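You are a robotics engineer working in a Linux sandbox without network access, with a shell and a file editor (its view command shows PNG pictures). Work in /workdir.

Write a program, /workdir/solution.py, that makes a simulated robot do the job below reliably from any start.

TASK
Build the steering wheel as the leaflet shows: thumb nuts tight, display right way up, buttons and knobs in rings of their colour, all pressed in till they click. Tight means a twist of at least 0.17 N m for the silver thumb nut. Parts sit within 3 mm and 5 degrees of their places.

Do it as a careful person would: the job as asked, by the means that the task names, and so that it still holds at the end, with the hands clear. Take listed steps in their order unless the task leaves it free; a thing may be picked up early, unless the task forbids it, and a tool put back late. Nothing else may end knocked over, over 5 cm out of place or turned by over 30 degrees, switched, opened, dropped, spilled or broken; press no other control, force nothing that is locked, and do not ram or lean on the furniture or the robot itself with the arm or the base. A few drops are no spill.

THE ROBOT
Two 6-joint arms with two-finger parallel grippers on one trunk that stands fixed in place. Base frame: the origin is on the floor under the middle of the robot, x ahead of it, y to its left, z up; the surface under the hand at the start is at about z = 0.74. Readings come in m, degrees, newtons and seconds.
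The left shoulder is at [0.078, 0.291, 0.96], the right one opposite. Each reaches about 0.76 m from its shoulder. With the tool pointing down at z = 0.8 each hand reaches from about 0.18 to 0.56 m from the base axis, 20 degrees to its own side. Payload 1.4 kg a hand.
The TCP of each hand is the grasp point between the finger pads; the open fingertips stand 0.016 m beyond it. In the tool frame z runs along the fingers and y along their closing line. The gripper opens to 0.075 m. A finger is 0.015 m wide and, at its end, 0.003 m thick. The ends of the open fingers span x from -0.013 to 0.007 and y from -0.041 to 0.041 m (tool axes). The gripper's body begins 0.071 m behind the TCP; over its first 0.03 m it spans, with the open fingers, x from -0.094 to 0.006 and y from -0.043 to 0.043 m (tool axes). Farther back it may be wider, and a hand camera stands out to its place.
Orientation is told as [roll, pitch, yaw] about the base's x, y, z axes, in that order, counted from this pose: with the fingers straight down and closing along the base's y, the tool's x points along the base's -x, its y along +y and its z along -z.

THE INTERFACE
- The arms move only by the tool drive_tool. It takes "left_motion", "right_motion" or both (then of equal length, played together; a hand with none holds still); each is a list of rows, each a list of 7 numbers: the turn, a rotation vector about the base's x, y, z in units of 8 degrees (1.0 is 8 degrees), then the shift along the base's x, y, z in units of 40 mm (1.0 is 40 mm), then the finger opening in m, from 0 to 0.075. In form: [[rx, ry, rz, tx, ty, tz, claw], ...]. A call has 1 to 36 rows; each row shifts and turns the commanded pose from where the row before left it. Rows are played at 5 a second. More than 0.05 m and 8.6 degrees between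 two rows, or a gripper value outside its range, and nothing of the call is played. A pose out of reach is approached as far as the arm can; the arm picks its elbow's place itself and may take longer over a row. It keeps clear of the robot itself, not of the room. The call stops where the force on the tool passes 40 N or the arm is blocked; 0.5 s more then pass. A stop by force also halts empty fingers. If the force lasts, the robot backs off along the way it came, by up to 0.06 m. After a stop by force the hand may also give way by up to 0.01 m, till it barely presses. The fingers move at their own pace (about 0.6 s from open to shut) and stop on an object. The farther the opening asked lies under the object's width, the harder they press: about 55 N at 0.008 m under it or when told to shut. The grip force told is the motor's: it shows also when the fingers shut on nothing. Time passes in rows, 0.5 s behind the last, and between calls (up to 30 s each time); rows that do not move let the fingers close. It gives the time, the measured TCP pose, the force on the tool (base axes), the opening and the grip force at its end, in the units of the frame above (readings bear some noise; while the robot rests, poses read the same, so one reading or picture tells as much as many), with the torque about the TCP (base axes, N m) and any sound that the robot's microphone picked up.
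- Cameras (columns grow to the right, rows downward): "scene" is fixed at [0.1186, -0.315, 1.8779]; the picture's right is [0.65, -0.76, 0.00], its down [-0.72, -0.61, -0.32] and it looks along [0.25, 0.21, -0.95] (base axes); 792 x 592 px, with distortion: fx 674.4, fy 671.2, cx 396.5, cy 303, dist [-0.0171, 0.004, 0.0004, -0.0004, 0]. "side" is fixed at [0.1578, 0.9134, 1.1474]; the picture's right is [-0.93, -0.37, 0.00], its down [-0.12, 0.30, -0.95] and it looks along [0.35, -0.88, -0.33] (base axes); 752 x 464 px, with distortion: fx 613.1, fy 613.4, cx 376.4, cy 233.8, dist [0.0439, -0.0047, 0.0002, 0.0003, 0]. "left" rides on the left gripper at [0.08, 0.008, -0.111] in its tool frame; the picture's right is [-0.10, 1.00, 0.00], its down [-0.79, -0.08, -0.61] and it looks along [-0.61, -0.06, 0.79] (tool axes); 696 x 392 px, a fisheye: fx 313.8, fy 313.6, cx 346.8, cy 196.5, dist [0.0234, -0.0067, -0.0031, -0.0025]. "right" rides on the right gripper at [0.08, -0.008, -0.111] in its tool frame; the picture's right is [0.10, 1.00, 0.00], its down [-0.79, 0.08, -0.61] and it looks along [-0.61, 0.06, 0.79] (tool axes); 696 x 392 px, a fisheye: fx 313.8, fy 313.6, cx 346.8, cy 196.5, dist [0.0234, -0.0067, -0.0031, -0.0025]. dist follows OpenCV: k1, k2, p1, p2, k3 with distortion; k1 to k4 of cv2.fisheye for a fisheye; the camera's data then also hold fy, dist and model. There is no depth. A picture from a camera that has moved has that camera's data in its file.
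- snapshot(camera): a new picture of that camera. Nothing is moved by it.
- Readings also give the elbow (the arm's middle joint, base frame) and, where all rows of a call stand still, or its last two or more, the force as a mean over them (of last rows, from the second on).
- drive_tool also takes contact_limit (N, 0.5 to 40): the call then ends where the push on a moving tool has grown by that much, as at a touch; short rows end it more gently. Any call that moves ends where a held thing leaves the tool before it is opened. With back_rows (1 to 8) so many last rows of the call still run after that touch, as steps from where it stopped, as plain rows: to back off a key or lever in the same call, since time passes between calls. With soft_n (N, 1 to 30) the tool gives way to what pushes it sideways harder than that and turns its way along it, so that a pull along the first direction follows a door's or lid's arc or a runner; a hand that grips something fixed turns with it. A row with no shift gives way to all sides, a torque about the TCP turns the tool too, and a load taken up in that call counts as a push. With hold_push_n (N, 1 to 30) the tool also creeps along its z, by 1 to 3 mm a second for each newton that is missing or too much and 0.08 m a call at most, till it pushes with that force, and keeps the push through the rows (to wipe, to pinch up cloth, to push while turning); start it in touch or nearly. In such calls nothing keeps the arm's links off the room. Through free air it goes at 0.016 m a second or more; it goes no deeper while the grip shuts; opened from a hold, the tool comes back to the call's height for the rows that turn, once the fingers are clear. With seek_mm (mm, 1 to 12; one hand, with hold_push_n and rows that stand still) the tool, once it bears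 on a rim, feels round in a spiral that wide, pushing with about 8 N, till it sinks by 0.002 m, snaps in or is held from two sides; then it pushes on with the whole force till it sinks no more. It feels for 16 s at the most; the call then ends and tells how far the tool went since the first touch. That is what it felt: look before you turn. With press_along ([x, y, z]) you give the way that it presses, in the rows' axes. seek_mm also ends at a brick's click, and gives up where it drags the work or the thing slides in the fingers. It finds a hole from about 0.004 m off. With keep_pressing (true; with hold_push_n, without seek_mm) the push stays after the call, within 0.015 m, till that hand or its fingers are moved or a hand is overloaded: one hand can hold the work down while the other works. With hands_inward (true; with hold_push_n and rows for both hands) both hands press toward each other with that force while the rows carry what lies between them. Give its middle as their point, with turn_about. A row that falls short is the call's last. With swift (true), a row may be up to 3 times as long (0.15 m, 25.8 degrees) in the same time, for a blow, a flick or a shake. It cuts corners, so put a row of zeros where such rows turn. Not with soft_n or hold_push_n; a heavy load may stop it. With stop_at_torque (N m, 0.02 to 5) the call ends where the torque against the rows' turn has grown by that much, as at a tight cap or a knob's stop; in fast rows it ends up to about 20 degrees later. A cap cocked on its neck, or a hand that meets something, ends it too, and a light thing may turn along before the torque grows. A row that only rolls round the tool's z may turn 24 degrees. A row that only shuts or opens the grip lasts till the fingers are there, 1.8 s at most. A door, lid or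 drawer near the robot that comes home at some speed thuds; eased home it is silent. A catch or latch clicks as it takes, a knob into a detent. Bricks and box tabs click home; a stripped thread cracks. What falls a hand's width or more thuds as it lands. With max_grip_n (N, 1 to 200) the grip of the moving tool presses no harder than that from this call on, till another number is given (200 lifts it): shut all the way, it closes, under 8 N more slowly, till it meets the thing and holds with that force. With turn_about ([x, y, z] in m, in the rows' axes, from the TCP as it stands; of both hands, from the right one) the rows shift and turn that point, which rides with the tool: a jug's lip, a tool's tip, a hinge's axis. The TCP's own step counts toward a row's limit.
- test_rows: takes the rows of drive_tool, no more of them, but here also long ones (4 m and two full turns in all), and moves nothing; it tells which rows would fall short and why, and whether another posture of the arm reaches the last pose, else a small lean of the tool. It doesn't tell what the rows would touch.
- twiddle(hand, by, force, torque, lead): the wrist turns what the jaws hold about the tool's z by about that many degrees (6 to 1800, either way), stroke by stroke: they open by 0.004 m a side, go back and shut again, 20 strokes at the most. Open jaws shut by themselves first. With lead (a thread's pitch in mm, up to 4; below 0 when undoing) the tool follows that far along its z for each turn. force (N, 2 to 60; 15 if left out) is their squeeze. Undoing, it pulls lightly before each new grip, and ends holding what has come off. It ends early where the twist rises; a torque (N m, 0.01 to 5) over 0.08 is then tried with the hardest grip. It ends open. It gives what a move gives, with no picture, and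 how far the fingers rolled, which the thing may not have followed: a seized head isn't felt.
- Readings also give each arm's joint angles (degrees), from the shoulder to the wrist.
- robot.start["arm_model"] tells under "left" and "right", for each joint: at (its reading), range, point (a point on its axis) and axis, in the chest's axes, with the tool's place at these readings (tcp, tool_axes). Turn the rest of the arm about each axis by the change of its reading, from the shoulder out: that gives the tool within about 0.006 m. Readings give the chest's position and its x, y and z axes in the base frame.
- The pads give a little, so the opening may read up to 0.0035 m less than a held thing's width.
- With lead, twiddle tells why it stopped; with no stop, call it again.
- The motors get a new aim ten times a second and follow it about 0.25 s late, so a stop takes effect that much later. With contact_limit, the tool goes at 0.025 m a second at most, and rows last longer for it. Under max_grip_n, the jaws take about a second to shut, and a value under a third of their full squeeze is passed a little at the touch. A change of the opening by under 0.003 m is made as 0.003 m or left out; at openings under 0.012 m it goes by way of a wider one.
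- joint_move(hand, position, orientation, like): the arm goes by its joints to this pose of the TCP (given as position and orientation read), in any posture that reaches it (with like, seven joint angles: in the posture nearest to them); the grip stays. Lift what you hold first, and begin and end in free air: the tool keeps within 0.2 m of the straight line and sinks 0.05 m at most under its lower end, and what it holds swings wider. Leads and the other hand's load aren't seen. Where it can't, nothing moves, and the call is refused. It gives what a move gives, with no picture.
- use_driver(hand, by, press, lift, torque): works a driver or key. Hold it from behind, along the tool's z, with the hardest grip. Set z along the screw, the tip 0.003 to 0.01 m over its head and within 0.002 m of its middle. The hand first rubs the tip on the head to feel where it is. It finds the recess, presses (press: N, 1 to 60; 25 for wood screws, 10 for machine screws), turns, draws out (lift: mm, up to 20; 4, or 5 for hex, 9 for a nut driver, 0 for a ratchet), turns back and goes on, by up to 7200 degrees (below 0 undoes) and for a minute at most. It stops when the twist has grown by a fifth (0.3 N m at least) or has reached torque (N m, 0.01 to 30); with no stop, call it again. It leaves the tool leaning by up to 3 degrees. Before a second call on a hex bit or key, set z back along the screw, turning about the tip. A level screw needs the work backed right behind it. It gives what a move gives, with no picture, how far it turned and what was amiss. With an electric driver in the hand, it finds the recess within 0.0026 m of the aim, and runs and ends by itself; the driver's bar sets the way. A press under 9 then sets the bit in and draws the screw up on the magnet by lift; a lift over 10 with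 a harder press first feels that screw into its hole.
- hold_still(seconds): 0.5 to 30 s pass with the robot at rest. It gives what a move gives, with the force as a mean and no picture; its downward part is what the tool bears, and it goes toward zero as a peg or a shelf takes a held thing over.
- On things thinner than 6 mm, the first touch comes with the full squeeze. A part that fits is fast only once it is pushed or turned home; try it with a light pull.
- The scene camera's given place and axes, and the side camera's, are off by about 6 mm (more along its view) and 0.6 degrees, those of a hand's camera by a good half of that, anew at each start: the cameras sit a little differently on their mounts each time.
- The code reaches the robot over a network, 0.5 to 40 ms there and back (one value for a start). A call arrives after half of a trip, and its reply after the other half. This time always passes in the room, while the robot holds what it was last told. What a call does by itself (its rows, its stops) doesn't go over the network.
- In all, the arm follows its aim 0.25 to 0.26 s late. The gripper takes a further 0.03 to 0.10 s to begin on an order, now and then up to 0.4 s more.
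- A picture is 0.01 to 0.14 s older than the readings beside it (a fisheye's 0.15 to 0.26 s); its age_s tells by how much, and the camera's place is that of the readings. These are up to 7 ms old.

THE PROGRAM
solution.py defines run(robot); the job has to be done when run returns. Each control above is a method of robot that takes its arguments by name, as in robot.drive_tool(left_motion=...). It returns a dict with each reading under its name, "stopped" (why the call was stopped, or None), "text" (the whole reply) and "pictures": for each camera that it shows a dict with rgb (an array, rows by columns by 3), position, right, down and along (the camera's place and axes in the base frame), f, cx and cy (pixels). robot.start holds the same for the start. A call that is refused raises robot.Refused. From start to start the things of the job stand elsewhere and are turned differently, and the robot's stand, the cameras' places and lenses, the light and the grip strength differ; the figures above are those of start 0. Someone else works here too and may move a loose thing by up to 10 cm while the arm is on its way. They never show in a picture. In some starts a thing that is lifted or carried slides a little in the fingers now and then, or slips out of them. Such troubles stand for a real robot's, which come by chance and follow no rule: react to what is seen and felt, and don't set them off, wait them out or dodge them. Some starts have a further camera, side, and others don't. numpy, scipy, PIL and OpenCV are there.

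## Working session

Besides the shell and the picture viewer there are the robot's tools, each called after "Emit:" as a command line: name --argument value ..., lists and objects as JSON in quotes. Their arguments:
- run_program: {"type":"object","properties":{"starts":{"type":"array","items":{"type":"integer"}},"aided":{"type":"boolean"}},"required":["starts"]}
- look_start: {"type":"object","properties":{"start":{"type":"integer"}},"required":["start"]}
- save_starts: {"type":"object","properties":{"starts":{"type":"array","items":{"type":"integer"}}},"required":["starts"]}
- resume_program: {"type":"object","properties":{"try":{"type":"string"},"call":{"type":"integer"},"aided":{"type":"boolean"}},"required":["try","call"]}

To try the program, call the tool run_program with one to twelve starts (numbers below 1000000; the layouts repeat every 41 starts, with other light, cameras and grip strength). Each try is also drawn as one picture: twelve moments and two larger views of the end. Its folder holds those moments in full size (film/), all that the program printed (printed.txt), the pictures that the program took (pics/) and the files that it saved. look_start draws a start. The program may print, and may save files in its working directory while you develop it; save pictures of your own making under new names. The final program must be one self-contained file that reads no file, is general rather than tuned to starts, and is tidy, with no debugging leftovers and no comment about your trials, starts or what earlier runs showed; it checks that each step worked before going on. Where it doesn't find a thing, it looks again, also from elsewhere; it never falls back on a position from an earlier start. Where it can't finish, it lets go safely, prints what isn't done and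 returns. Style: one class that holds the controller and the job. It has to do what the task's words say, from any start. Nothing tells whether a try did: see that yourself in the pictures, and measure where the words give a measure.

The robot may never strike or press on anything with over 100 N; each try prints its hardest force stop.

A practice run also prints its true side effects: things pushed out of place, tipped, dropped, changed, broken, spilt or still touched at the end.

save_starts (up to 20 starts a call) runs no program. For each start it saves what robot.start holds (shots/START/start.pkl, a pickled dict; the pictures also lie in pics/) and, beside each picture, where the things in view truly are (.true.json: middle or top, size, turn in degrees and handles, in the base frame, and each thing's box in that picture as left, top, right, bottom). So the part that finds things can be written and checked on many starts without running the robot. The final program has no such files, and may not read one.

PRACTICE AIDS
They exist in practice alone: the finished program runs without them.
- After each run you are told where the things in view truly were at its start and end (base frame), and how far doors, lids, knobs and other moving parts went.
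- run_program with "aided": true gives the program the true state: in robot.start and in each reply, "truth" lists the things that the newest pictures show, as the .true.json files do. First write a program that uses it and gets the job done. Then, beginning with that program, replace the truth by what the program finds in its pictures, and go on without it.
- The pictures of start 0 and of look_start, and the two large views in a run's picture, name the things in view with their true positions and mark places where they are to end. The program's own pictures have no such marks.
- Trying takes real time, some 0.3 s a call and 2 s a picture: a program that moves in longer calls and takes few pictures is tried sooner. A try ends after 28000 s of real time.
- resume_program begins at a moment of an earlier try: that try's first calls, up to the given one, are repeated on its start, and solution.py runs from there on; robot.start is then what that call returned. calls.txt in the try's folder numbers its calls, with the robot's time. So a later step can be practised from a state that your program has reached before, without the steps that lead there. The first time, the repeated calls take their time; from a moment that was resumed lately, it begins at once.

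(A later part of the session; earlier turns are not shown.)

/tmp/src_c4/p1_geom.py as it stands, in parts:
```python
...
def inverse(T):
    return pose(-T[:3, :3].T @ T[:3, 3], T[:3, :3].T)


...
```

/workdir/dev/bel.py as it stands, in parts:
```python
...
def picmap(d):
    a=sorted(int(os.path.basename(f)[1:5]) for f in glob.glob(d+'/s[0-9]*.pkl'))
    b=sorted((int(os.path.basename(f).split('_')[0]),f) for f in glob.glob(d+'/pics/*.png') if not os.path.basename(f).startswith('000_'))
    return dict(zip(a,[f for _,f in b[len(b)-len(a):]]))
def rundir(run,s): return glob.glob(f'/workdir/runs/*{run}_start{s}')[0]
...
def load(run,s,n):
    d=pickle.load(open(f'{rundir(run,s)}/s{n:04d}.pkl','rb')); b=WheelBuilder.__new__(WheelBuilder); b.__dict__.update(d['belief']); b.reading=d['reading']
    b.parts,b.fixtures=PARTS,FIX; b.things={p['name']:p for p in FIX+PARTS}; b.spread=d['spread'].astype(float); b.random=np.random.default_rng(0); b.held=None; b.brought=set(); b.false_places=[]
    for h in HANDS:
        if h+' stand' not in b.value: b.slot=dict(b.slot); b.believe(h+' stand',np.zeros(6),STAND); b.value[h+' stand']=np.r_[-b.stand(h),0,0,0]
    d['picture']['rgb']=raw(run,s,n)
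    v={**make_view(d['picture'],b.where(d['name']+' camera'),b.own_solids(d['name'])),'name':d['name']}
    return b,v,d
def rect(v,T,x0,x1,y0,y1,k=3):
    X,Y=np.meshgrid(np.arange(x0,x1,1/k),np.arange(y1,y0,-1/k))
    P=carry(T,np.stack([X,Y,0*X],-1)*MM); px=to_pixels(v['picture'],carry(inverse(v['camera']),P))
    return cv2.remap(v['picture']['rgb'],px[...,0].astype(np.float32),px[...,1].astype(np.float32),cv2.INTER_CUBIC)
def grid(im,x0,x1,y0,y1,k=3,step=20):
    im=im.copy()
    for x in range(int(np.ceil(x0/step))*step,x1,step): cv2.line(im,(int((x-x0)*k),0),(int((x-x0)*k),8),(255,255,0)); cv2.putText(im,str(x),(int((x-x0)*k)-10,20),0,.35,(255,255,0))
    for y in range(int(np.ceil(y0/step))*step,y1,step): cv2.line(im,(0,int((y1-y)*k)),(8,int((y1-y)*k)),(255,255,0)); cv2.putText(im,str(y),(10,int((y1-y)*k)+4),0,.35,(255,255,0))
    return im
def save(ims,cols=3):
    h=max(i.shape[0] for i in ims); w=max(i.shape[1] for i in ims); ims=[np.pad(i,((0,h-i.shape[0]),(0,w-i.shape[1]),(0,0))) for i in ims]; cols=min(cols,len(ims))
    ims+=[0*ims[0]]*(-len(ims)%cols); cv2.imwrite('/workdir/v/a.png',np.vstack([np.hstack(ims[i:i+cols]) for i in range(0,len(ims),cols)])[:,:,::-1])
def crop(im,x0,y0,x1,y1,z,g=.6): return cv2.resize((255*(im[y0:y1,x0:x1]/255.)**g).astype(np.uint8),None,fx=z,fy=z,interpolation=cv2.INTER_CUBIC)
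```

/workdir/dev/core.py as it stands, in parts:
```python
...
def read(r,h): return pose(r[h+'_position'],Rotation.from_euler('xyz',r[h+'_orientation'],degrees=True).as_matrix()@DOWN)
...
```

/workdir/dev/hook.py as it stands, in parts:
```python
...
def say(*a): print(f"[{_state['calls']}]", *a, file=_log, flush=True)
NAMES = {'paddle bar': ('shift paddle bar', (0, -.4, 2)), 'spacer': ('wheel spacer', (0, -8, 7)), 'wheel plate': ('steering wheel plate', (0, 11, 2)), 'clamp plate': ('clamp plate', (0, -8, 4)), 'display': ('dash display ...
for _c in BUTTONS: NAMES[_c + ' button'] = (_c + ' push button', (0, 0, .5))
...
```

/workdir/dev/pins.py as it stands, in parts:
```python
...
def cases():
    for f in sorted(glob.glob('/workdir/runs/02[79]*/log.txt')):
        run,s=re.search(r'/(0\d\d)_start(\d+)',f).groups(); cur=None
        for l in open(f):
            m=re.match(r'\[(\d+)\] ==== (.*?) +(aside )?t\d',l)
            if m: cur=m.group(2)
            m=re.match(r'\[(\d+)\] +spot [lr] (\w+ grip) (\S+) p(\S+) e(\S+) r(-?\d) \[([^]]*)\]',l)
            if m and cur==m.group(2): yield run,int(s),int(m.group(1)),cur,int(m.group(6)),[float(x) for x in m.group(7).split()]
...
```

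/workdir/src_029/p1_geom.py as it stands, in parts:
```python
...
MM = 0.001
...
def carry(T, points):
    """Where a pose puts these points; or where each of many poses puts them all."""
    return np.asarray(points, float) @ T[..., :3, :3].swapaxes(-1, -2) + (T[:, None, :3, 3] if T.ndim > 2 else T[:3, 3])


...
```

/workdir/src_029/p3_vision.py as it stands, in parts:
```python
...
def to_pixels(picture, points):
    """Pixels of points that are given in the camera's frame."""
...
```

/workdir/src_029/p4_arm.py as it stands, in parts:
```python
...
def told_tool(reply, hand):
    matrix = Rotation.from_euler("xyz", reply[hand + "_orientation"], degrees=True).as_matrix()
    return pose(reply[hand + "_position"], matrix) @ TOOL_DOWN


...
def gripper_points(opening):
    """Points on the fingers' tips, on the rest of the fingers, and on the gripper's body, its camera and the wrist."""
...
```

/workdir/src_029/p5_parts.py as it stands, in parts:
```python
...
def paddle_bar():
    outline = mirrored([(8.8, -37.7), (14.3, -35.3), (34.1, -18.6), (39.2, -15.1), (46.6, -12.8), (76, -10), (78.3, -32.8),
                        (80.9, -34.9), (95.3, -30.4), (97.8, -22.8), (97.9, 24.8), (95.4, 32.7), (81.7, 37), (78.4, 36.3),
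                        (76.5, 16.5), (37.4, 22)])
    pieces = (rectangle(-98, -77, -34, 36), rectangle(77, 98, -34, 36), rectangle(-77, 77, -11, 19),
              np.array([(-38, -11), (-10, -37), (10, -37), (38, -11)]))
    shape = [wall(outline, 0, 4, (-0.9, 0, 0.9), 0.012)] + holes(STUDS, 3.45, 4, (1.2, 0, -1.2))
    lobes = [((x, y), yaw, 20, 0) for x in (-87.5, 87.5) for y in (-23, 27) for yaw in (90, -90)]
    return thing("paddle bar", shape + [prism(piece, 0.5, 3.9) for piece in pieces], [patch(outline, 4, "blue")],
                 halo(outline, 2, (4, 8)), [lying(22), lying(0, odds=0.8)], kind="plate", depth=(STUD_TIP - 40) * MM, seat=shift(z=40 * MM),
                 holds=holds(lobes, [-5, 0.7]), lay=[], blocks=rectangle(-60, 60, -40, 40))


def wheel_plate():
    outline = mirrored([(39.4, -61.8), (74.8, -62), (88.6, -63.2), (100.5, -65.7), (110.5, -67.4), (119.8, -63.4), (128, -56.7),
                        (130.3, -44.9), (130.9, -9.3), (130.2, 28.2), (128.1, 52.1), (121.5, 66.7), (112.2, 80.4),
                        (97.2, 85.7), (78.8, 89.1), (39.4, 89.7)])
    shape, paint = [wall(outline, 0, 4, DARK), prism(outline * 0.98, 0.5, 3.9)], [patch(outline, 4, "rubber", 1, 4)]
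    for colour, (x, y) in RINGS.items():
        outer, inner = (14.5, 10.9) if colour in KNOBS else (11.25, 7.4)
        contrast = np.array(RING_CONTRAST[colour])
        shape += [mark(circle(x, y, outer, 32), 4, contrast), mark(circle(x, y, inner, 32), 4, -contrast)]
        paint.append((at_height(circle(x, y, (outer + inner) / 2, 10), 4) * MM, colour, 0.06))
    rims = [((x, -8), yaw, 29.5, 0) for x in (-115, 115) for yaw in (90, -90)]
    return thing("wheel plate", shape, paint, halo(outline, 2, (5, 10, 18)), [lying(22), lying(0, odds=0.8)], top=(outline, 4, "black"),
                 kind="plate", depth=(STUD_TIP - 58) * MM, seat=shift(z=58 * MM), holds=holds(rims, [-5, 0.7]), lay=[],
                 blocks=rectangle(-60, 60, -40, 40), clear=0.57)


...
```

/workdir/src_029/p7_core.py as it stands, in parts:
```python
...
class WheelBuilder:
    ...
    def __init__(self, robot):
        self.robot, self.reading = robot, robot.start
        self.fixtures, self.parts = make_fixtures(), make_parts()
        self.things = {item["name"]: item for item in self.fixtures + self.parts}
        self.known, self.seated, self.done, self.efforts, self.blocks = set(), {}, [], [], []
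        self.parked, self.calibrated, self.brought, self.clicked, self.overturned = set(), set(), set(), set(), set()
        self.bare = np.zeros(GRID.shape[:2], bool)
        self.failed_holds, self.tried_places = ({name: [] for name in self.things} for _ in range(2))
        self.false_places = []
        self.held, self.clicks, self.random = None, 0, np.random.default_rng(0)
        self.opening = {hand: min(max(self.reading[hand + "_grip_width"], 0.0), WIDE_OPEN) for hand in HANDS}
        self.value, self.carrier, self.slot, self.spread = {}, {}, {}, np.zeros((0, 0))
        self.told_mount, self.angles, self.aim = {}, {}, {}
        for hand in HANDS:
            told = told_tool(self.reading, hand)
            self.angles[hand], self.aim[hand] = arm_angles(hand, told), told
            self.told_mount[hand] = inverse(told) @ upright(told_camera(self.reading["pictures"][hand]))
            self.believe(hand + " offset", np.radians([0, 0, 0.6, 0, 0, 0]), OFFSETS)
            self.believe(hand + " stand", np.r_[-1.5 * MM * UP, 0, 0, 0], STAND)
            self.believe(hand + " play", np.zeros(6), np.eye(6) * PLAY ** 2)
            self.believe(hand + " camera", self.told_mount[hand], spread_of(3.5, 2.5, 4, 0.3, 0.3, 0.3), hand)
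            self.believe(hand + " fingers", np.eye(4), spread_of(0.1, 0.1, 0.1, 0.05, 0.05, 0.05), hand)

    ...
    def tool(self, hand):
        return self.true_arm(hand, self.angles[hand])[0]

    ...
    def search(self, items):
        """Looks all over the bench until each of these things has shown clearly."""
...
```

View /workdir/v/a.png

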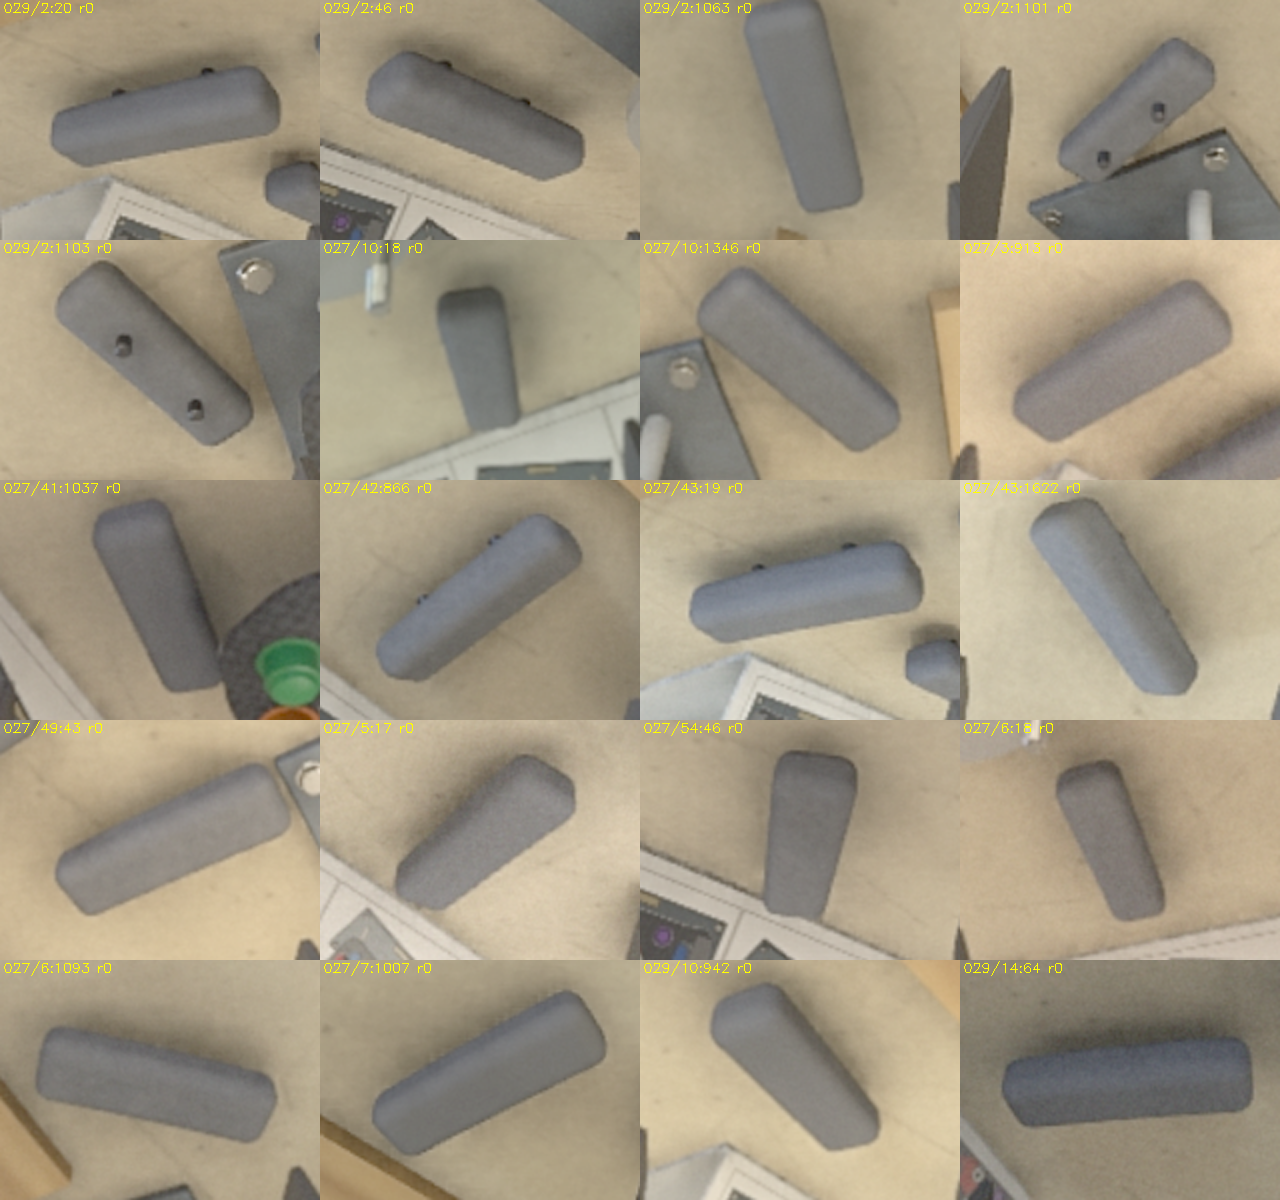

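```bash
cd /workdir && cat dev/core.py | head -12; sed -n 37,66p src/p3_vision.py; sed -n 151,178p src/p3_vision.py; sed -n 71,87p src/p2_prims.py
```

```text
import pickle,sys
import glob
exec(compile(''.join(open(f).read() for f in sorted(glob.glob('/workdir/src/p*.py'))),'src','exec'))
from sheet import sheet,bright
DOWN=np.diag([-1.,1.,-1.])
def read(r,h): return pose(r[h+'_position'],Rotation.from_euler('xyz',r[h+'_orientation'],degrees=True).as_matrix()@DOWN)
def gripper(w,g=0.0):
    S=[]
    for s in (1,-1):
        h=w*500
        P=[(7,0,16),(-4,0,16),(7,2.5,16),(-4,2.5,16),(7,0,-62),(7,30,-62),(-75,0,-62),(-75,28,-62)]
        S.append(solid([(x,s*(y+h),z) for x,y,z in P]))
def sample(image, pixels):
    flat = pixels.reshape(pixels.shape[0], -1, 2).astype(np.float32)
    values = cv2.remap(image, flat[..., 0], flat[..., 1], cv2.INTER_LINEAR, borderMode=cv2.BORDER_REPLICATE)
    return values.reshape(pixels.shape[:-1] + image.shape[2:])


def along_loop(loop, spacing):
    """Evenly spaced points on a closed polygon, and their directions."""
    edges = np.roll(loop, -1, axis=0) - loop
    lengths = np.linalg.norm(edges, axis=1)
    ends = np.cumsum(lengths)
    count = max(int(ends[-1] / spacing), 8)
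    run = (np.arange(count) + 0.5) * ends[-1] / count
    which = np.searchsorted(ends, run)
    directions = edges[which] / lengths[which, None]
    return loop[which] + directions * (run - ends[which] + lengths[which])[:, None], directions


def hidden(eye, points, planes, margin):
    """Which points lie behind the convex solid with these planes, grown by margin."""
    room = margin - planes[:, :3] @ eye - planes[:, 3]
    slope = (points - eye) @ planes[:, :3].T
    with np.errstate(divide="ignore", invalid="ignore"):
        crossing = room / slope
    enter = np.where(slope < 0, crossing, 0.0).max(1)
    leave = np.where(slope >= 0, crossing, np.inf).min(1)
    distance = np.linalg.norm(points - eye, axis=1)
    return (enter < leave) & (enter < 1 - 2.5 * max(margin, 0) / distance)


def fit_shape(view, shape, T, spread, screens=(), reach=8, start=None):
    """Fits a shape to a picture; T is where it is expected, and spread the covariance of that.

    Gives the pose, what the picture tells of it, and the share of the edge points that were found.
    """
    prior = inverse(spread)
    fitted = T if start is None else start
    for span in (reach, max(reach // 2, 3), 3):
        table = edge_table(view, shape, fitted, screens, span)
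        if table is None:
            return {"pose": T, "information": np.zeros((6, 6)), "share": 0.0, "count": 0}
        widths = np.geomspace(max(span / 2.5, 0.8), 0.8, 6)
        step, information, trust = settle_edges(table, prior, step_between(fitted, T), widths)
        fitted = nudge(fitted, step)
    return {"pose": fitted, "information": information, "share": float(trust.mean() / 0.85), "count": len(trust)}


def make_view(picture, camera, solids=()):
    """A picture with its camera's pose, and a mask of the pixels that these solids leave open."""
    image = np.asarray(picture["rgb"], np.float32) / 255
    mask = in_picture(picture, np.stack(np.indices(image.shape[:2])[::-1], -1)).astype(np.float32)
    for body in solids:
        corners = carry(inverse(camera), body["points"])
        points = np.linspace(corners[:, None], corners[None], 6).reshape(-1, 3)
        if (points[:, 2] > 0.02).any():
            pixels = to_pixels(picture, points[points[:, 2] > 0.02])
            cv2.fillConvexPoly(mask, cv2.convexHull(np.clip(pixels, -5000, 5000).round().astype(np.int32)), 0)
    return {"picture": picture, "camera": camera, "open": mask, "image": cv2.GaussianBlur(image, (0, 0), 0.6)}
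def patch(outline, z, colour, weight=1.0, inset=2.0, without=()):
    """Points that show a colour: they fill a level outline, but for the outlines to do without."""
    def depth(polygon, point):
        return cv2.pointPolygonTest(polygon.astype(np.float32), point, True)

    step = math.sqrt(cv2.contourArea(outline.astype(np.float32)) / 50)
    xs, ys = (np.arange(low + (high - low) % step / 2, high, step) for low, high in zip(outline.min(0), outline.max(0)))
    points = [(x, y) for x, y in [*itertools.product(xs, ys), *halo(outline, z, -inset)[::2, :2] / MM]
              if depth(outline, (x, y)) > 0.9 * inset and all(depth(gap, (x, y)) < -inset for gap in without)]
    return at_height(np.array(points), z) * MM, colour, weight


def ball(radius, z):
    """Points spread evenly over a sphere."""
    heights, angles = np.linspace(-0.97, 0.97, 40), 2.4 * np.arange(40)
    rings = np.sqrt(1 - heights ** 2)
    return (radius * np.stack([rings * np.cos(angles), rings * np.sin(angles), heights], 1) + z * UP) * MM
```

```bash
cd /workdir && dev/K 029 5 975 1075 190 | grep -v "look_at_work\|see . display ok" | head -60
```

```text
[977] d r n8 [397 196 784 40 37 0] e54 P3 F [-0.7 -1. 3.1] w43.2 g60 
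[977] release 
[979] ==== display t1833
[979] plan -> left cost 0.59 tool [396 193 767 48 44 4] rel pitch 44 w45.8 seat
[982] spot l display 0.66 p0.81 e0.80 r0 [391 206 748 45 0] | true [392 201 752] y45 t22 bel-true [-1.3 4.6 -0.] y45 t0
[984] plan -> left cost 0.60 tool [390 199 767 53 44 4] rel pitch 44 w45.8 seat
[987] see l display NO 0.18/0.33  | true [392 201 752] y45 t22 bel-true [1.6 3.2 -0.1] y45 t0
[989] see l display NO 0.30/0.33  | true [392 201 752] y45 t22 bel-true [1.6 3.2 -0.1] y45 t0
[989] TROUBLE in approach the display does not show under the fingers
[989] recover 
[990] ==== display t1858
[990] plan -> left cost 0.80 tool [372 182 767 45 44 4] rel pitch 44 w44.8 seat
[992] spot l display 0.66 p0.82 e0.80 r0 [391 205 748 45 0] | true [392 201 752] y45 t22 bel-true [-1. 4.2 -0.] y45 t0
[994] plan -> left cost 0.80 tool [372 182 767 45 44 4] rel pitch 44 w44.8 seat
[1004] plan_load -> sqTrue w45.4 place [418 126 748 -100 0] tool [419 158 766 -99 45 24]
[1004] lay_down 
[1006] see l display NO 0.43/0.51  | true [417 131 783] y-98 t2 bel-true [1.4 -0.6 -0.2] y-99 t1
[1008] d l n8 [423 157 765 -99 46 25] e135 P3 F [-0.3 0.6 2.2] w45.4 g59 
[1009] d l n6 [423 157 765 -99 46 25] e135 P3 F [-0.6 0.5 3.6] w45.4 g58 
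[1009] release 
[1011] ==== display t1897
[1011] plan -> right cost 0.43 tool [416 124 769 80 30 -6] rel pitch 31 w45.2 seat
[1015] spot r display 0.86 p0.89 e0.97 r0 [426 134 748 -99 0] | true [423 126 752] y-99 t0 bel-true [3.5 8.1 0.] y-99 t0
[1018] plan -> right cost 0.45 tool [425 130 768 72 30 -4] rel pitch 30 w45.8 seat
[1028] plan_load -> sqTrue w43.6 place [418 -432 748 160 0] tool [414 -431 766 -21 30 -1]
[1028] lay_down 
[1029] d r n24 [466 74 880 64 30 -4] e52 F [0.8 0.3 0.1] w0.0 g46 row 5: the held thing left the tool 
[1029] TROUBLE in drive the display slipped out of the fingers
[1029] recover 
[1030] ==== display t1934
[1030] search ['display']
[1064] search -> ['missing', 'display']
[1064] TROUBLE in locate the display is nowhere to be seen
[1064] recover 
[1065] GIVE UP display
[1065] ==== left grip t2001
[1065] plan -> right cost 3.30 tool [521 -532 762 -24 30 0] rel pitch 78 w29.7 ROUGH -24 66
[1067] see r tray ok 0.90  
[1067] spot r left grip 0.68 p0.87 e0.78 r1 [519 -546 748 152 42] 
[1069] see r tray ok 0.87  
[1069] see r left grip ok 0.83/0.84  
[1069] plan -> right cost 2.35 tool [519 -539 763 -18 16 -12] rel pitch 37 w32.3 ROUGH 10 29
[1073] see r left grip ok 0.88  
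```

```bash
cd /workdir && dev/K 029 5 925 977 190 | grep -v "look_at_work\|see . display ok" | head -24; cd dev; python - <<'E'
from bel import *
import os
ims=[]
for n,p in ((982,(392,201,752)),(984,(392,201,752)),(992,(392,201,752)),(994,(392,201,752))):
    b,v,d=load('029',5,n); px=to_pixels(v['picture'],carry(inverse(v['camera']),np.array(p)*MM)).astype(int)
    x,y=np.clip(px[0],80,616),np.clip(px[1],60,332); im=crop(v['picture']['rgb'],x-80,y-60,x+80,y+60,2,.55).copy(); cv2.putText(im,f'{n}',(3,12),0,.45,(255,255,0)); ims.append(im)
for f in sorted(glob.glob('/workdir/runs/029_start5/s10[3-6]*.pkl')):
    n=int(os.path.basename(f)[1:5]); b,v,d=load('029',5,n)
    t=[t for t in d['truth'] if t['name']=='dash display']
    if not t: continue
    p=np.array(t[0]['centre']); q=carry(inverse(v['camera']),p); px=to_pixels(v['picture'],q).astype(int)
    if q[2]>0 and 40<px[0]<650 and 30<px[1]<(560 if d['name']=='scene' else 330) and len(ims)<8:
        print(n,d['name'],p,t[0]['tilt'],t[0]['yaw'])
        H=v['picture']['rgb'].shape
        x,y=np.clip(px[0],80,H[1]-80),np.clip(px[1],60,H[0]-60); im=crop(v['picture']['rgb'],x-80,y-60,x+80,y+60,2,.55).copy(); cv2.putText(im,f'{n}',(3,12),0,.45,(255,255,0)); ims.append(im)
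save(ims,4)
E
```

```text
[927] see r gold knob ok 0.98  | true [372 -434 751] y25 t0 bel-true [2.7 -0.4 0.1] y-0 t0
[929] see r gold knob ok 0.96  | true [372 -434 751] y25 t0 bel-true [2.7 -0.4 0.1] y-0 t0
[934] see r gold knob ok 1.00  | true [372 -435 780] y26 t0 bel-true [2.1 -1. 0.7] y-30 t0
[934] plan_load -> sqTrue w21.2 seat
[936] see r gold knob ok 1.00  | true [452 -150 855] y71 t0 bel-true [2.8 1.3 1.1] y15 t0
[938] see r gold knob ok 0.92  | true [451 -150 836] y71 t1 bel-true [2.6 0.8 0.5] y15 t1
[940] see r gold knob ok 0.91  | true [451 -148 822] y71 t1 bel-true [2.7 0.4 0.7] y15 t0
[942] d r n7 [453 -148 826 15 8 1] e74 P3 F [-0.1 -0.1 0.6] w21.2 g60 
[943] d r n6 [453 -148 822 15 8 1] e75 P3 F [0.3 -0.2 3.4] w21.2 g60 
[944] d r n6 [454 -148 823 15 8 1] e74 P3 F [0.2 -0.1 4.8] w21.2 g60 
[945] see r gold knob ok 0.80/0.85  | true [451 -148 806] y72 t1 bel-true [3.1 -0.1 1.9] y16 t1
[945] height_over_seat -> 2.1
[945] press 
[949] d r n3 [451 -150 818 15 7 1] e76 F [-0.5 -0.2 26.1] w21.2 g60 HEARD snap 
[951] d r n6 [453 -148 821 15 8 1] e75 P2 F [-1.1 -0.5 2.] w21.2 g60 
[951] release 
[954] seen_at_seat -> (([0. , -0. , 0.2, -0.7, -0.7, -0.2]), '| true [451 -149 805] y72 t0 bel-true [3.1 1.1 0.3] y-90 t0')
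[954] ==== display t1788
[954] plan -> right cost 1.57 tool [573 -426 771 -76 36 0] rel pitch 36 w44.0 relay
[957] see r tray ok 0.72/0.73  
[957] spot r display 1.01 p1.02 e0.99 r-1 [575 -430 751 -76 0] | true [571 -431 756] y-76 t0 bel-true [3.6 0.6 -0.7] y-76 t0
[959] see r tray ok 0.85  
[959] plan -> right cost 1.57 tool [573 -426 770 -76 36 0] rel pitch 36 w44.0 relay
[972] plan_load -> sqTrue w43.2 place [400 198 748 40 0] tool [395 195 765 40 36 0]
1032 scene [0.494 0.141 0.752] 180 -95.0
1034 left [0.494 0.141 0.752] 180 -95.0
1036 left [0.494 0.141 0.752] 180 -95.0
1038 left [0.494 0.141 0.752] 180 -95.0
```

View /workdir/v/a.png

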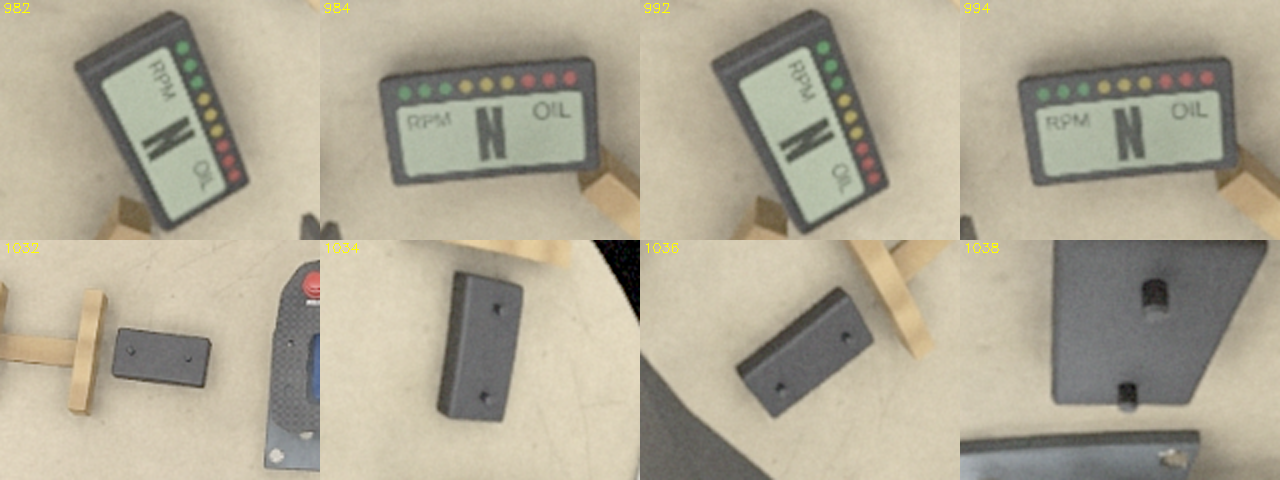

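```bash
cd /workdir/dev; cat > supp.py <<'E'
from bel import *
import os,re
ims=[]
for d in sorted(glob.glob('/workdir/runs/02[79]_start*')):
    run,s=re.search(r'/(0\d\d)_start(\d+)',d).groups()
    fs=sorted(glob.glob(d+'/s[0-9]*.pkl')); src={}
    for f in fs:
        D=pickle.load(open(f,'rb')); B=D['belief']; n=int(os.path.basename(f)[1:5])
        for nm in('wheel plate','paddle bar'):
            if nm in B['known'] and nm not in B['seated'] and B['carrier'][nm] is None and B['value'][nm][2,3]>.755 and B['value'][nm][2,3]<.77: src[nm]=B['value'][nm]
        if D['name']=='scene' and 'wheel plate' in B['seated']:
            b,v,_=load(run,s,n)
            for nm,T in src.items():
                im=grid(rect(v,T,-120,120,-90,90,1.3),-120,120,-90,90,1.3,40).copy(); cv2.putText(im,f'{run}/{s} {nm[:5]}',(60,225),0,.45,(255,255,0)); ims.append(im)
            break
print(len(ims)); save(ims[:12],4)
E
python supp.py
```

```text
12
```

View /workdir/v/a.png

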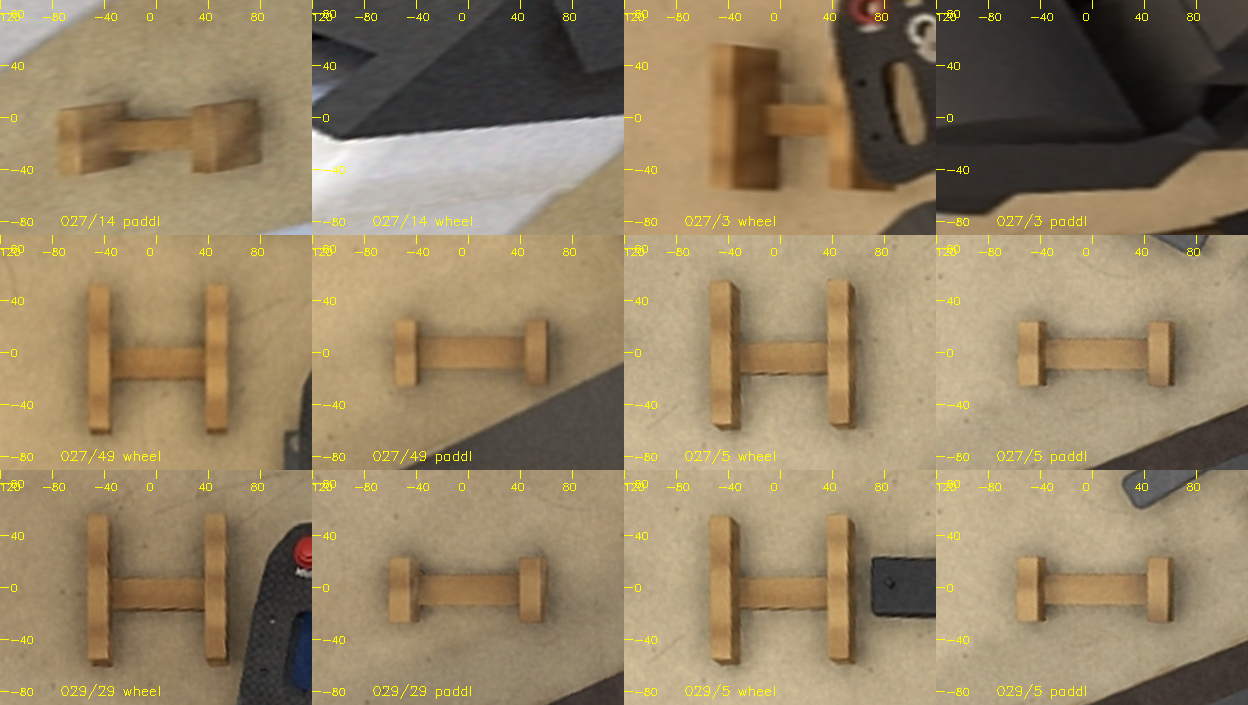

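```bash
cd /workdir && grep -n "TROUBLE" runs/029_start{49,21,3,42}/log.txt | cut -c1-140; awk '/==== yellow button/{f=1} f' runs/029_start49/log.txt | head -26 | sed "s/sd \[[^]]*\]//" | cut -c1-230
```

```text
runs/029_start49/log.txt:630:[448] TROUBLE in tighten the thumb nut 3 is not tight
runs/029_start49/log.txt:860:[612] TROUBLE in pick the fingers met something beside the yellow button
runs/029_start49/log.txt:1040:[744] TROUBLE in pick the fingers met something beside the green button
runs/029_start49/log.txt:1061:[758] TROUBLE in pick the fingers met something beside the yellow button
runs/029_start49/log.txt:1080:[770] TROUBLE in pick the fingers met something beside the green button
runs/029_start49/log.txt:1101:[784] TROUBLE in pick the fingers met something beside the yellow button
runs/029_start21/log.txt:917:[644] TROUBLE in pick the fingers met something beside the red button
runs/029_start21/log.txt:1017:[715] TROUBLE in pick the fingers met something beside the red button
runs/029_start3/log.txt:735:[536] TROUBLE in pick the fingers met something beside the blue button
runs/029_start42/log.txt:794:[567] TROUBLE in travel the arm was stopped on its way
[600] ==== yellow button  t1188
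[600]   plan -> left cost 3.02 tool [186  79 758 -36 -16 -16] rel pitch 106 w17.8 ROUGH 16 -0
[601]     d r n20 t1194 [ 171 -562  973  -71    8    0] e100  F [ 1.  -0.7 -0.4] tz -0.01 w0.0 g39   
[602]     d l n21 t1199 [204  69 823 -16 -20   0] e106  F [-1.5  1.   0.2] tz -0.02 w74.7 g0   
[603]    see l rack ok 0.98 n156 [-5.3 -0.4 -0.6 -0.3  0.5 -0.3]  
[603]    spot l yellow button 0.67 p0.77 e0.73 r0 [184  75 749 147  90] | true [183  76 749] y-27 t73 bel-true [ 0.5 -0.7 -0. ] y147 t90
[604]     d l n23 t1205 [ 216  115  849 -136   20   -1] e134  F [-0.5  0.3  1.3] tz 0.03 w74.7 g0   
[605]    see l rack ok 0.96 n240 [ 0.2 -1.4 -0.3 -0.4 -0.  -0.2]  
[605]    spot l yellow button 0.76 p0.78 e0.95 r1 [185  75 749 156  73] | true [183  76 749] y-27 t73 bel-true [ 1.8 -1.1 -0.3] y156 t73
[605]   plan -> left cost 2.55 tool [183  75 758 -24 -17   0] rel pitch 90 w18.0 relay
[606]     d l n1 t1209 [ 213  115  848 -137   20   -1] e133  F [-1.1  0.8 -0.1] tz 0.03 w31.1 g0   
[607]     d l n23 t1214 [183  76 873 -25 -17  -1] e107  F [-0.1 -0.3  1.3] tz -0.01 w31.1 g0   {'left hand out of reach, ': "row 19 (row 19: the arm would meet the robot's body; short by 0.015 m and 1.0 degrees)"}
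[608]    see l yellow button ok 0.89 n63 [-3.8  1.8 -0.8 -1.5  2.9 -2.1]  | true [183  76 749] y-27 t73 bel-true [ 1.5 -1.2 -0.3] y162 t72
[609]     d l n19 t1215 [185  74 873 -24 -17  -1] e107 {'contact_limit': 15} F [ 0.3 -0.7  0.2] tz -0.02 w31.1 g0   {'left hand out of reach, ': "row 2 (row 2: the arm would meet the robot's body; short by 0.006 m and 0.0 degrees)
[610]    see l yellow button ok 0.80/0.80 n75 [-0.1  0.1 -0.1  0.9 -0.1 -0.7]  | true [183  76 749] y-27 t73 bel-true [ 1.5 -1.2 -0.3] y159 t71
[611]     d l n21 t1216 [186  74 873 -24 -17  -1] e107 {'contact_limit': 15} F [ 0.6 -0.2 -0.4] tz -0.03 w31.1 g0   {'left hand out of reach, ': "row 1 (row 1: the arm would meet the robot's body; short by 0.003 m and 0.0 degrees)
[612]     d l n27 t1217 [186  74 873 -24 -17  -1] e107 {'contact_limit': 15} F [ 0.7 -0.9 -0.6] tz -0.04 w31.1 g0   {'left hand out of reach, ': "row 1 (row 1: the arm would meet the robot's body; short by 0.003 m and 0.0 degrees)
[612] TROUBLE in pick the fingers met something beside the yellow button
[612]   recover 
[613]     d l n6 t1218 [186  73 909 -24 -16  -1] e103  F [ 0.2 -0.4 -0.7] tz -0.02 w31.1 g0   
[613] ==== orange button  t1218
[613]   plan -> right cost 2.49 tool [ 207 -349  756  -24  -32    4] rel pitch 89 w25.5 ROUGH 2 -84
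[614]     d l n20 t1224 [172 556 969  71   8   0] e102  F [-0.4  0.3  0. ] tz 0.01 w31.1 g0   
[615]     d r n17 t1228 [ 211 -346  823   24  -10    0] e142  F [0.6 0.6 0.8] tz -0.04 w75.1 g0   
[616]    spot r orange button 0.88 p0.88 e1.00 r0 [ 199 -346  749 -114   90] | true [ 200 -345  749] y72 t90 bel-true [-0.8 -1.9 -0. ] y-114 t90
[617]     d r n21 t1234 [ 212 -374  821  -50  -20    0] e130  F [0.5 0.3 0.3] tz 0.04 w75.1 g0   
```

```bash
cd /workdir && cat dev/ck.py; cat dev/self4.py | head -40; cat dev/probe/aside.py
```

```text
from core import *
def ck(run,s,n):
    d=pickle.load(open(glob.glob(f'/workdir/runs/*{run}_start{s}')[0]+f'/c{n:04d}.pkl','rb')); b=WheelBuilder.__new__(WheelBuilder); b.__dict__.update(d)
    if isinstance(b.seated,list): b.seated={n:.0065 for n in b.seated}; b.efforts=b.presses; b.overturned=set()
    for h in HANDS:
        if h+' stand' not in b.value: b.slot=dict(b.slot); b.believe(h+' stand',np.zeros(6),STAND); b.value[h+' stand']=np.r_[-b.stand(h),0,0,0]
    b.fixtures,b.parts=make_fixtures(),make_parts(); b.things={i['name']:i for i in b.fixtures+b.parts}; return b
def showtool(T): return np.r_[T[:3, 3] * 1e3, wrap(heading(T[:3, 1]) - 90), math.degrees(math.atan2(-T[2, 0], -T[2, 2])), math.degrees(math.asin(T[2, 1]))].round().astype(int)
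from self3 import *
from scipy.optimize import least_squares
B=[(T,w) for T,w in B if not(T[1,3]>.2 and T[2,3]>.78 and abs(ang(T)[0])<60)]
def pts(w,p):
    t,s,b=gripper_points(w); f=np.concatenate([t,s])
    box=np.array([(x,y*p[5],z) for x in (p[3],p[4]) for y in np.linspace(-1,1,5) for z in np.linspace(p[6],p[7],4)])*MM
    cam=np.array([(x,y*p[9],z) for x in np.linspace(15,p[8],5) for y in (-1,0,1) for z in np.linspace(p[10],p[11],3)])*MM
    ring=np.array([(x,y,z) for z in np.linspace(-128,-200,5) for x,y in circle(p[12],0,p[13],12)])*MM
    return f,box,cam,ring
p0=np.array([160,805,862,-94,12,45,-62,-88,103,22,-104,-137,-44,50.])
def res(p):
    G={w:np.concatenate(pts(w,p)) for w in (.03,.075)}
    return np.r_[[sd(carry(T,G[w]),*p[:3]*MM).min()*1e3 for T,w in B],(p-p0)*.05]
r=least_squares(res,p0,loss='soft_l1',f_scale=2,diff_step=None); print(r.x,np.percentile(r.fun[:len(B)],[0,5,25,50,75,95,99,100]))
p=r.x; o=[]
for T,w in B:
    g=[sd(carry(T,P),*p[:3]*MM) for P in pts(w,p)]; k=np.argmin([x.min() for x in g]); i=g[k].argmin(); o.append((g[k][i]*1e3,k,w*1e3,*T[:3,3]*1e3,*ang(T),*pts(w,p)[k][i]*1e3))
o=np.array(o)
for k in range(4): print(k,(o[:,1]==k).sum(),np.percentile(o[o[:,1]==k][:,0],[0,5,25,50,75,95,100]) if (o[:,1]==k).any() else '')
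print(o[np.argsort(-o[:,0])][:14])
f=o[o[:,1]==0]
for z in np.unique(f[:,11]): print(z,(f[:,11]==z).sum(),np.percentile(f[f[:,11]==z][:,0],[0,50,100]))
_W.fit = lambda *a: None
_W.check_over = lambda *a: None
```

```bash
cd /workdir/dev && cat self3.py | head -24; python - <<'E'
from bel import *
import re
np.set_printoptions(precision=1,suppress=True,linewidth=200)
def last(run,s):
    d=rundir(run,s); out=[]
    L=open(d+'/log.txt').read().split('\n')
    for i,l in enumerate(L):
        if "would meet the robot" in l or 'force on the tool passed' in l or 'TROUBLE in travel' in l: out.append(l[:260])
    return out
for s in (49,21,3,42):
    o=last('029',s); print(s,len(o)); 
    seen=set()
    for l in o:
        n=int(l[1:l.index(']')])
        if n-1 not in seen and n-2 not in seen: print('  ',re.sub(' +',' ',l)[:220])
        seen.add(n)
for s,n in ((49,610),(21,642),(3,534)):
    try: b,v,d=load('029',s,n)
    except Exception as e: print(s,e); continue
    h=d['name']; told=told_tool(b.reading,h); t,sh,body=gripper_points(b.reading[h+'_grip_width'])
    for T in (b.tool(h),told):
        print(s,T[:3,3]*1e3,[ (carry(T,P)[carry(T,P)[:,0].argmin()]*1e3) for P in (t,sh,body)])
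E
```

```text
from core import *
import re
np.set_printoptions(precision=1,suppress=True,linewidth=200)
R=[x for f in glob.glob('/workdir/runs/030_*/self.pkl') for x in pickle.load(open(f,'rb'))]
B=[];F=[]
for way,w,d in R:
    m=re.search(r"row (\d+): the arm would meet the robot's body; short by ([0-9.]+) m",str(d))
    if not m:
        if 'every row' in str(d): F.append((way[5:],w))
        continue
    k=int(m.group(1))-1
    if k<7: continue
    B.append((shift(x=float(m.group(2)))@way[k],w))
print(len(R),len(B),len(F))
def sd(P,f,b,t):
    q=np.stack([P[...,0]-f,np.maximum(P[...,2]-t,b-P[...,2])],-1); return np.linalg.norm(np.maximum(q,0),axis=-1)+np.minimum(q.max(-1),0)
def ang(T): return wrap(heading(T[:3,1])-90),math.degrees(math.atan2(T[2,0],-T[2,2])),math.degrees(math.asin(T[2,1]))
if __name__=='__main__':
    G={w:np.concatenate(gripper_points(w)) for w in (.03,.075)}
    W=[carry(T,G[w]) for T,w in B]
    from scipy.optimize import least_squares
    r=least_squares(lambda p:[sd(P,*p).min()*1e3 for P in W],[.16,.82,.862],loss='soft_l1',f_scale=2,x_scale=.01); print(r.x*1e3,np.percentile(r.fun,[0,5,25,50,75,95,100]))
    o=[]
    for (T,w),P in zip(B,W):
49 14
   [607] d l n23 t1214 [183 76 873 -25 -17 -1] e107 F [-0.1 -0.3 1.3] tz -0.01 w31.1 g0 {'left hand out of reach, ': "row 19 (row 19: the arm would meet the robot's body; short by 0.015 m and 1.0 degrees)"}
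   [743] d l n6 t1442 [ 199 -9 784 -118 31 -12] e118 {'contact_limit': 15} F [0.3 1.3 0.7] tz 0.0 w28.6 g0 {'left hand out of reach, ': "row 2 (row 2: the arm would meet the robot's body; short by 0.005 m and 1.0 degrees)"}
   [753] d r n22 t1477 [183 74 874 -26 -17 0] e95 F [0.6 0.2 0.2] tz 0.01 w31.0 g0 {'right hand out of reach,': "row 18 (row 18: the arm would meet the robot's body; short by 0.016 m and 1.0 degrees)"}
   [769] d r n5 t1507 [202 -3 778 144 44 8] e113 {'contact_limit': 15} F [-0.9 0.4 0.2] tz 0.04 w37.4 g0 {'right hand out of reach,': "row 2 (row 2: the arm would meet the robot's body; short by 0.005 m and 0.0 degrees)"}
   [783] d l n5 t1544 [ 196 74 778 -120 30 -20] e124 {'contact_limit': 15} F [0.7 0.4 1.1] tz -0.03 w34.9 g0 {'left hand out of reach, ': "row 3 (row 3: the arm would meet the robot's body; short by 0.003 m and 0.0 degrees)
21 4
   [643] d l n5 t1331 [ 196 -135 780 -146 44 0] e85 {'contact_limit': 15} F [-0.1 0.7 0.9] tz 0.01 w31.5 g0 {'left hand out of reach, ': "row 2 (row 2: the arm would meet the robot's body; short by 0.004 m and 0.0 degrees)"
   [714] d l n6 t1478 [ 195 -136 784 -146 43 0] e85 {'contact_limit': 15} F [-0.2 0.7 0.1] tz -0.03 w31.5 g0 {'left hand out of reach, ': "row 2 (row 2: the arm would meet the robot's body; short by 0.004 m and 0.0 degrees)
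3 1
   [536] d l n7 t1079 [ 253 -142 775 -155 29 10] e86 {'contact_limit': 15} F [ 0.3 -0.2 -0.8] tz -0.05 w38.0 g0 {'left hand out of reach, ': "row 2 (row 2: the arm would meet the robot's body; short by 0.004 m and 0.0 degre
42 2
   [567] d r n23 t1098 [ 186 -355 864 48 -35 -6] e139 F [-0.1 0.7 0.3] tz -0.01 w38.1 g0 row 21: the force on the tool passed its limit at 45 N (the readings are from after the stop) (hand on the robot's body) 
   [567] TROUBLE in travel the arm was stopped on its way
49 [184.7  74.3 872.6] [array([166.9,  61.7, 860.7]), array([170.1,  58.4, 875.1]), array([ 114.3,   85.5, 1002.4])]
49 [179.5  73.4 873.4] [array([161.9,  60.2, 861.7]), array([165.4,  57.1, 876.1]), array([ 110.3,   82.7, 1003.9])]
21 [ 195.2 -133.7  781.3] [array([ 174.5, -126.9,  776.2]), array([ 156.9, -123.5,  883.5]), array([ 150.1, -109.7,  891.3])]
21 [ 197.3 -130.1  782.7] [array([ 176.2, -123.8,  778.4]), array([ 160.6, -128.5,  885.9]), array([ 153.3, -115.6,  894.8])]
3 [ 251.9 -141.8  784.1] [array([ 231.5, -128.6,  779.8]), array([ 185.2, -119.2,  869.2]), array([ 179.6, -107.2,  875.1])]
3 [ 234.7 -162.5  794. ] [array([ 214.5, -149.4,  788.2]), array([ 167.2, -131.4,  875.8]), array([ 161.8, -118.8,  880.5])]
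```

```bash
cd /workdir && grep "====\|TROUBLE" runs/029_start35/log.txt | tail -16; dev/L 029 35 950 966 400 | sed "s/sd \[[^]]*\]//; s/ n[0-9]* \[[^]]*\]//" | cut -c1-170
```

```text
[711] ==== orange button  t1615
[748] ==== red button  t1676
[780] ==== green button  t1735
[803] ==== green button  t1783
[836] ==== purple knob  t1834
[875] ==== gold knob  t1893
[911] ==== display  t1951
[937] ==== display  t1992
[963] TROUBLE in insert the display cannot be brought over its seat
[973] ==== display  t2059
[984] TROUBLE in approach the display does not show under the fingers
[985] ==== display  t2079
[994] TROUBLE in approach the display does not show under the fingers
[995] ==== left grip  t2097
[1034] ==== right grip  t2152
[1056] ==== right grip  t2195
[950] d r n6 t2020 [534 -443 796 71 44 -18] e85 F [0.1 0.1 -1.8] tz 0.0 w46.3 g56 
[951] see r display ok 0.69/0.72  | true [543 -412 780] y-103 t2 bel-true [0.5 -2.1 2.5] y-104 t2
[951] plan_load -> sqTrue w46.3 seat
[952] d r n18 t2025 [648 -32 871 85 44 -20] e36 F [0.1 -0.1 -0.2] tz 0.02 w46.3 g57 
[954] see r display ok 0.70/0.72  | true [645 1 851] y-90 t1 bel-true [3.3 0.6 1.7] y-90 t1
[954] see r wheel plate ok 0.84/0.85  | true [598 4 800] y-90 t0 bel-true [2.1 -2.4 -0.1] y-90 t0
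[954] look_at_work -> (([-4.6, 0.3, 44.4]), 'tilt 1.7')
[955] d r n7 t2029 [644 -33 842 85 44 -19] e43 {'contact_limit': 15} F [4.6 1. -1.] tz 0.02 w46.2 g57 
[957] see r display ok 0.67/0.70  | true [646 -2 827] y-90 t1 bel-true [2.1 -0.3 0.8] y-90 t2
[957] see r wheel plate ok 0.79/0.80  | true [598 4 800] y-90 t0 bel-true [2.1 -2.4 -0.1] y-90 t0
[957] look_at_work -> (([-4.2, -2.5, 20.5]), 'tilt 1.8')
[958] d r n4 t2032 [647 -32 834 85 44 -21] e46 {'contact_limit': 15} F [4.4 2. -1.2] tz 0.02 w46.2 g56 
[960] see r display ok 0.66/0.69  | true [650 -4 821] y-91 t1 bel-true [1. 2. -0.4] y-91 t1
[960] see r wheel plate ok 0.82/0.69  | true [598 4 800] y-90 t0 bel-true [2.1 -2.4 -0.1] y-90 t0
[960] look_at_work -> (([0.1, -3.6, 14.6]), 'tilt 0.9')
[961] d r n6 t2036 [647 -32 834 85 45 -20] e46 {'contact_limit': 15} F [2.6 0.9 0.5] tz 0.03 w46.2 g56 
[962] d r n4 t2038 [646 -32 828 85 45 -20] e48 {'contact_limit': 15} F [0.2 0.3 -1.3] tz 0.0 w46.2 g56 
[963] d r n5 t2039 [651 -30 839 85 46 -21] e46 {'contact_limit': 15} F [-3.5 -1.2 -1.3] tz -0.02 w46.2 g56 
[963] TROUBLE in insert the display cannot be brought over its seat
[963] recover 
[964] d r n6 t2041 [639 -29 874 85 46 -22] e50 F [0.1 -0.6 -2.4] tz -0.02 w46.2 g56 
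[964] plan_load -> sqTrue w46.3 place [508 -324 748 180 0] tool [477 -320 766 -5 45 -21]
[964] lay_down 
[965] d r n19 t2046 [474 -318 798 -3 45 -21] e133 F [0.4 0.3 0.3] tz 0.02 w46.1 g56 
[966] see r display ok 0.63/0.69  | true [502 -317 787] y-179 t1 bel-true [3.9 -4.1 -0.4] y-179 t1
```

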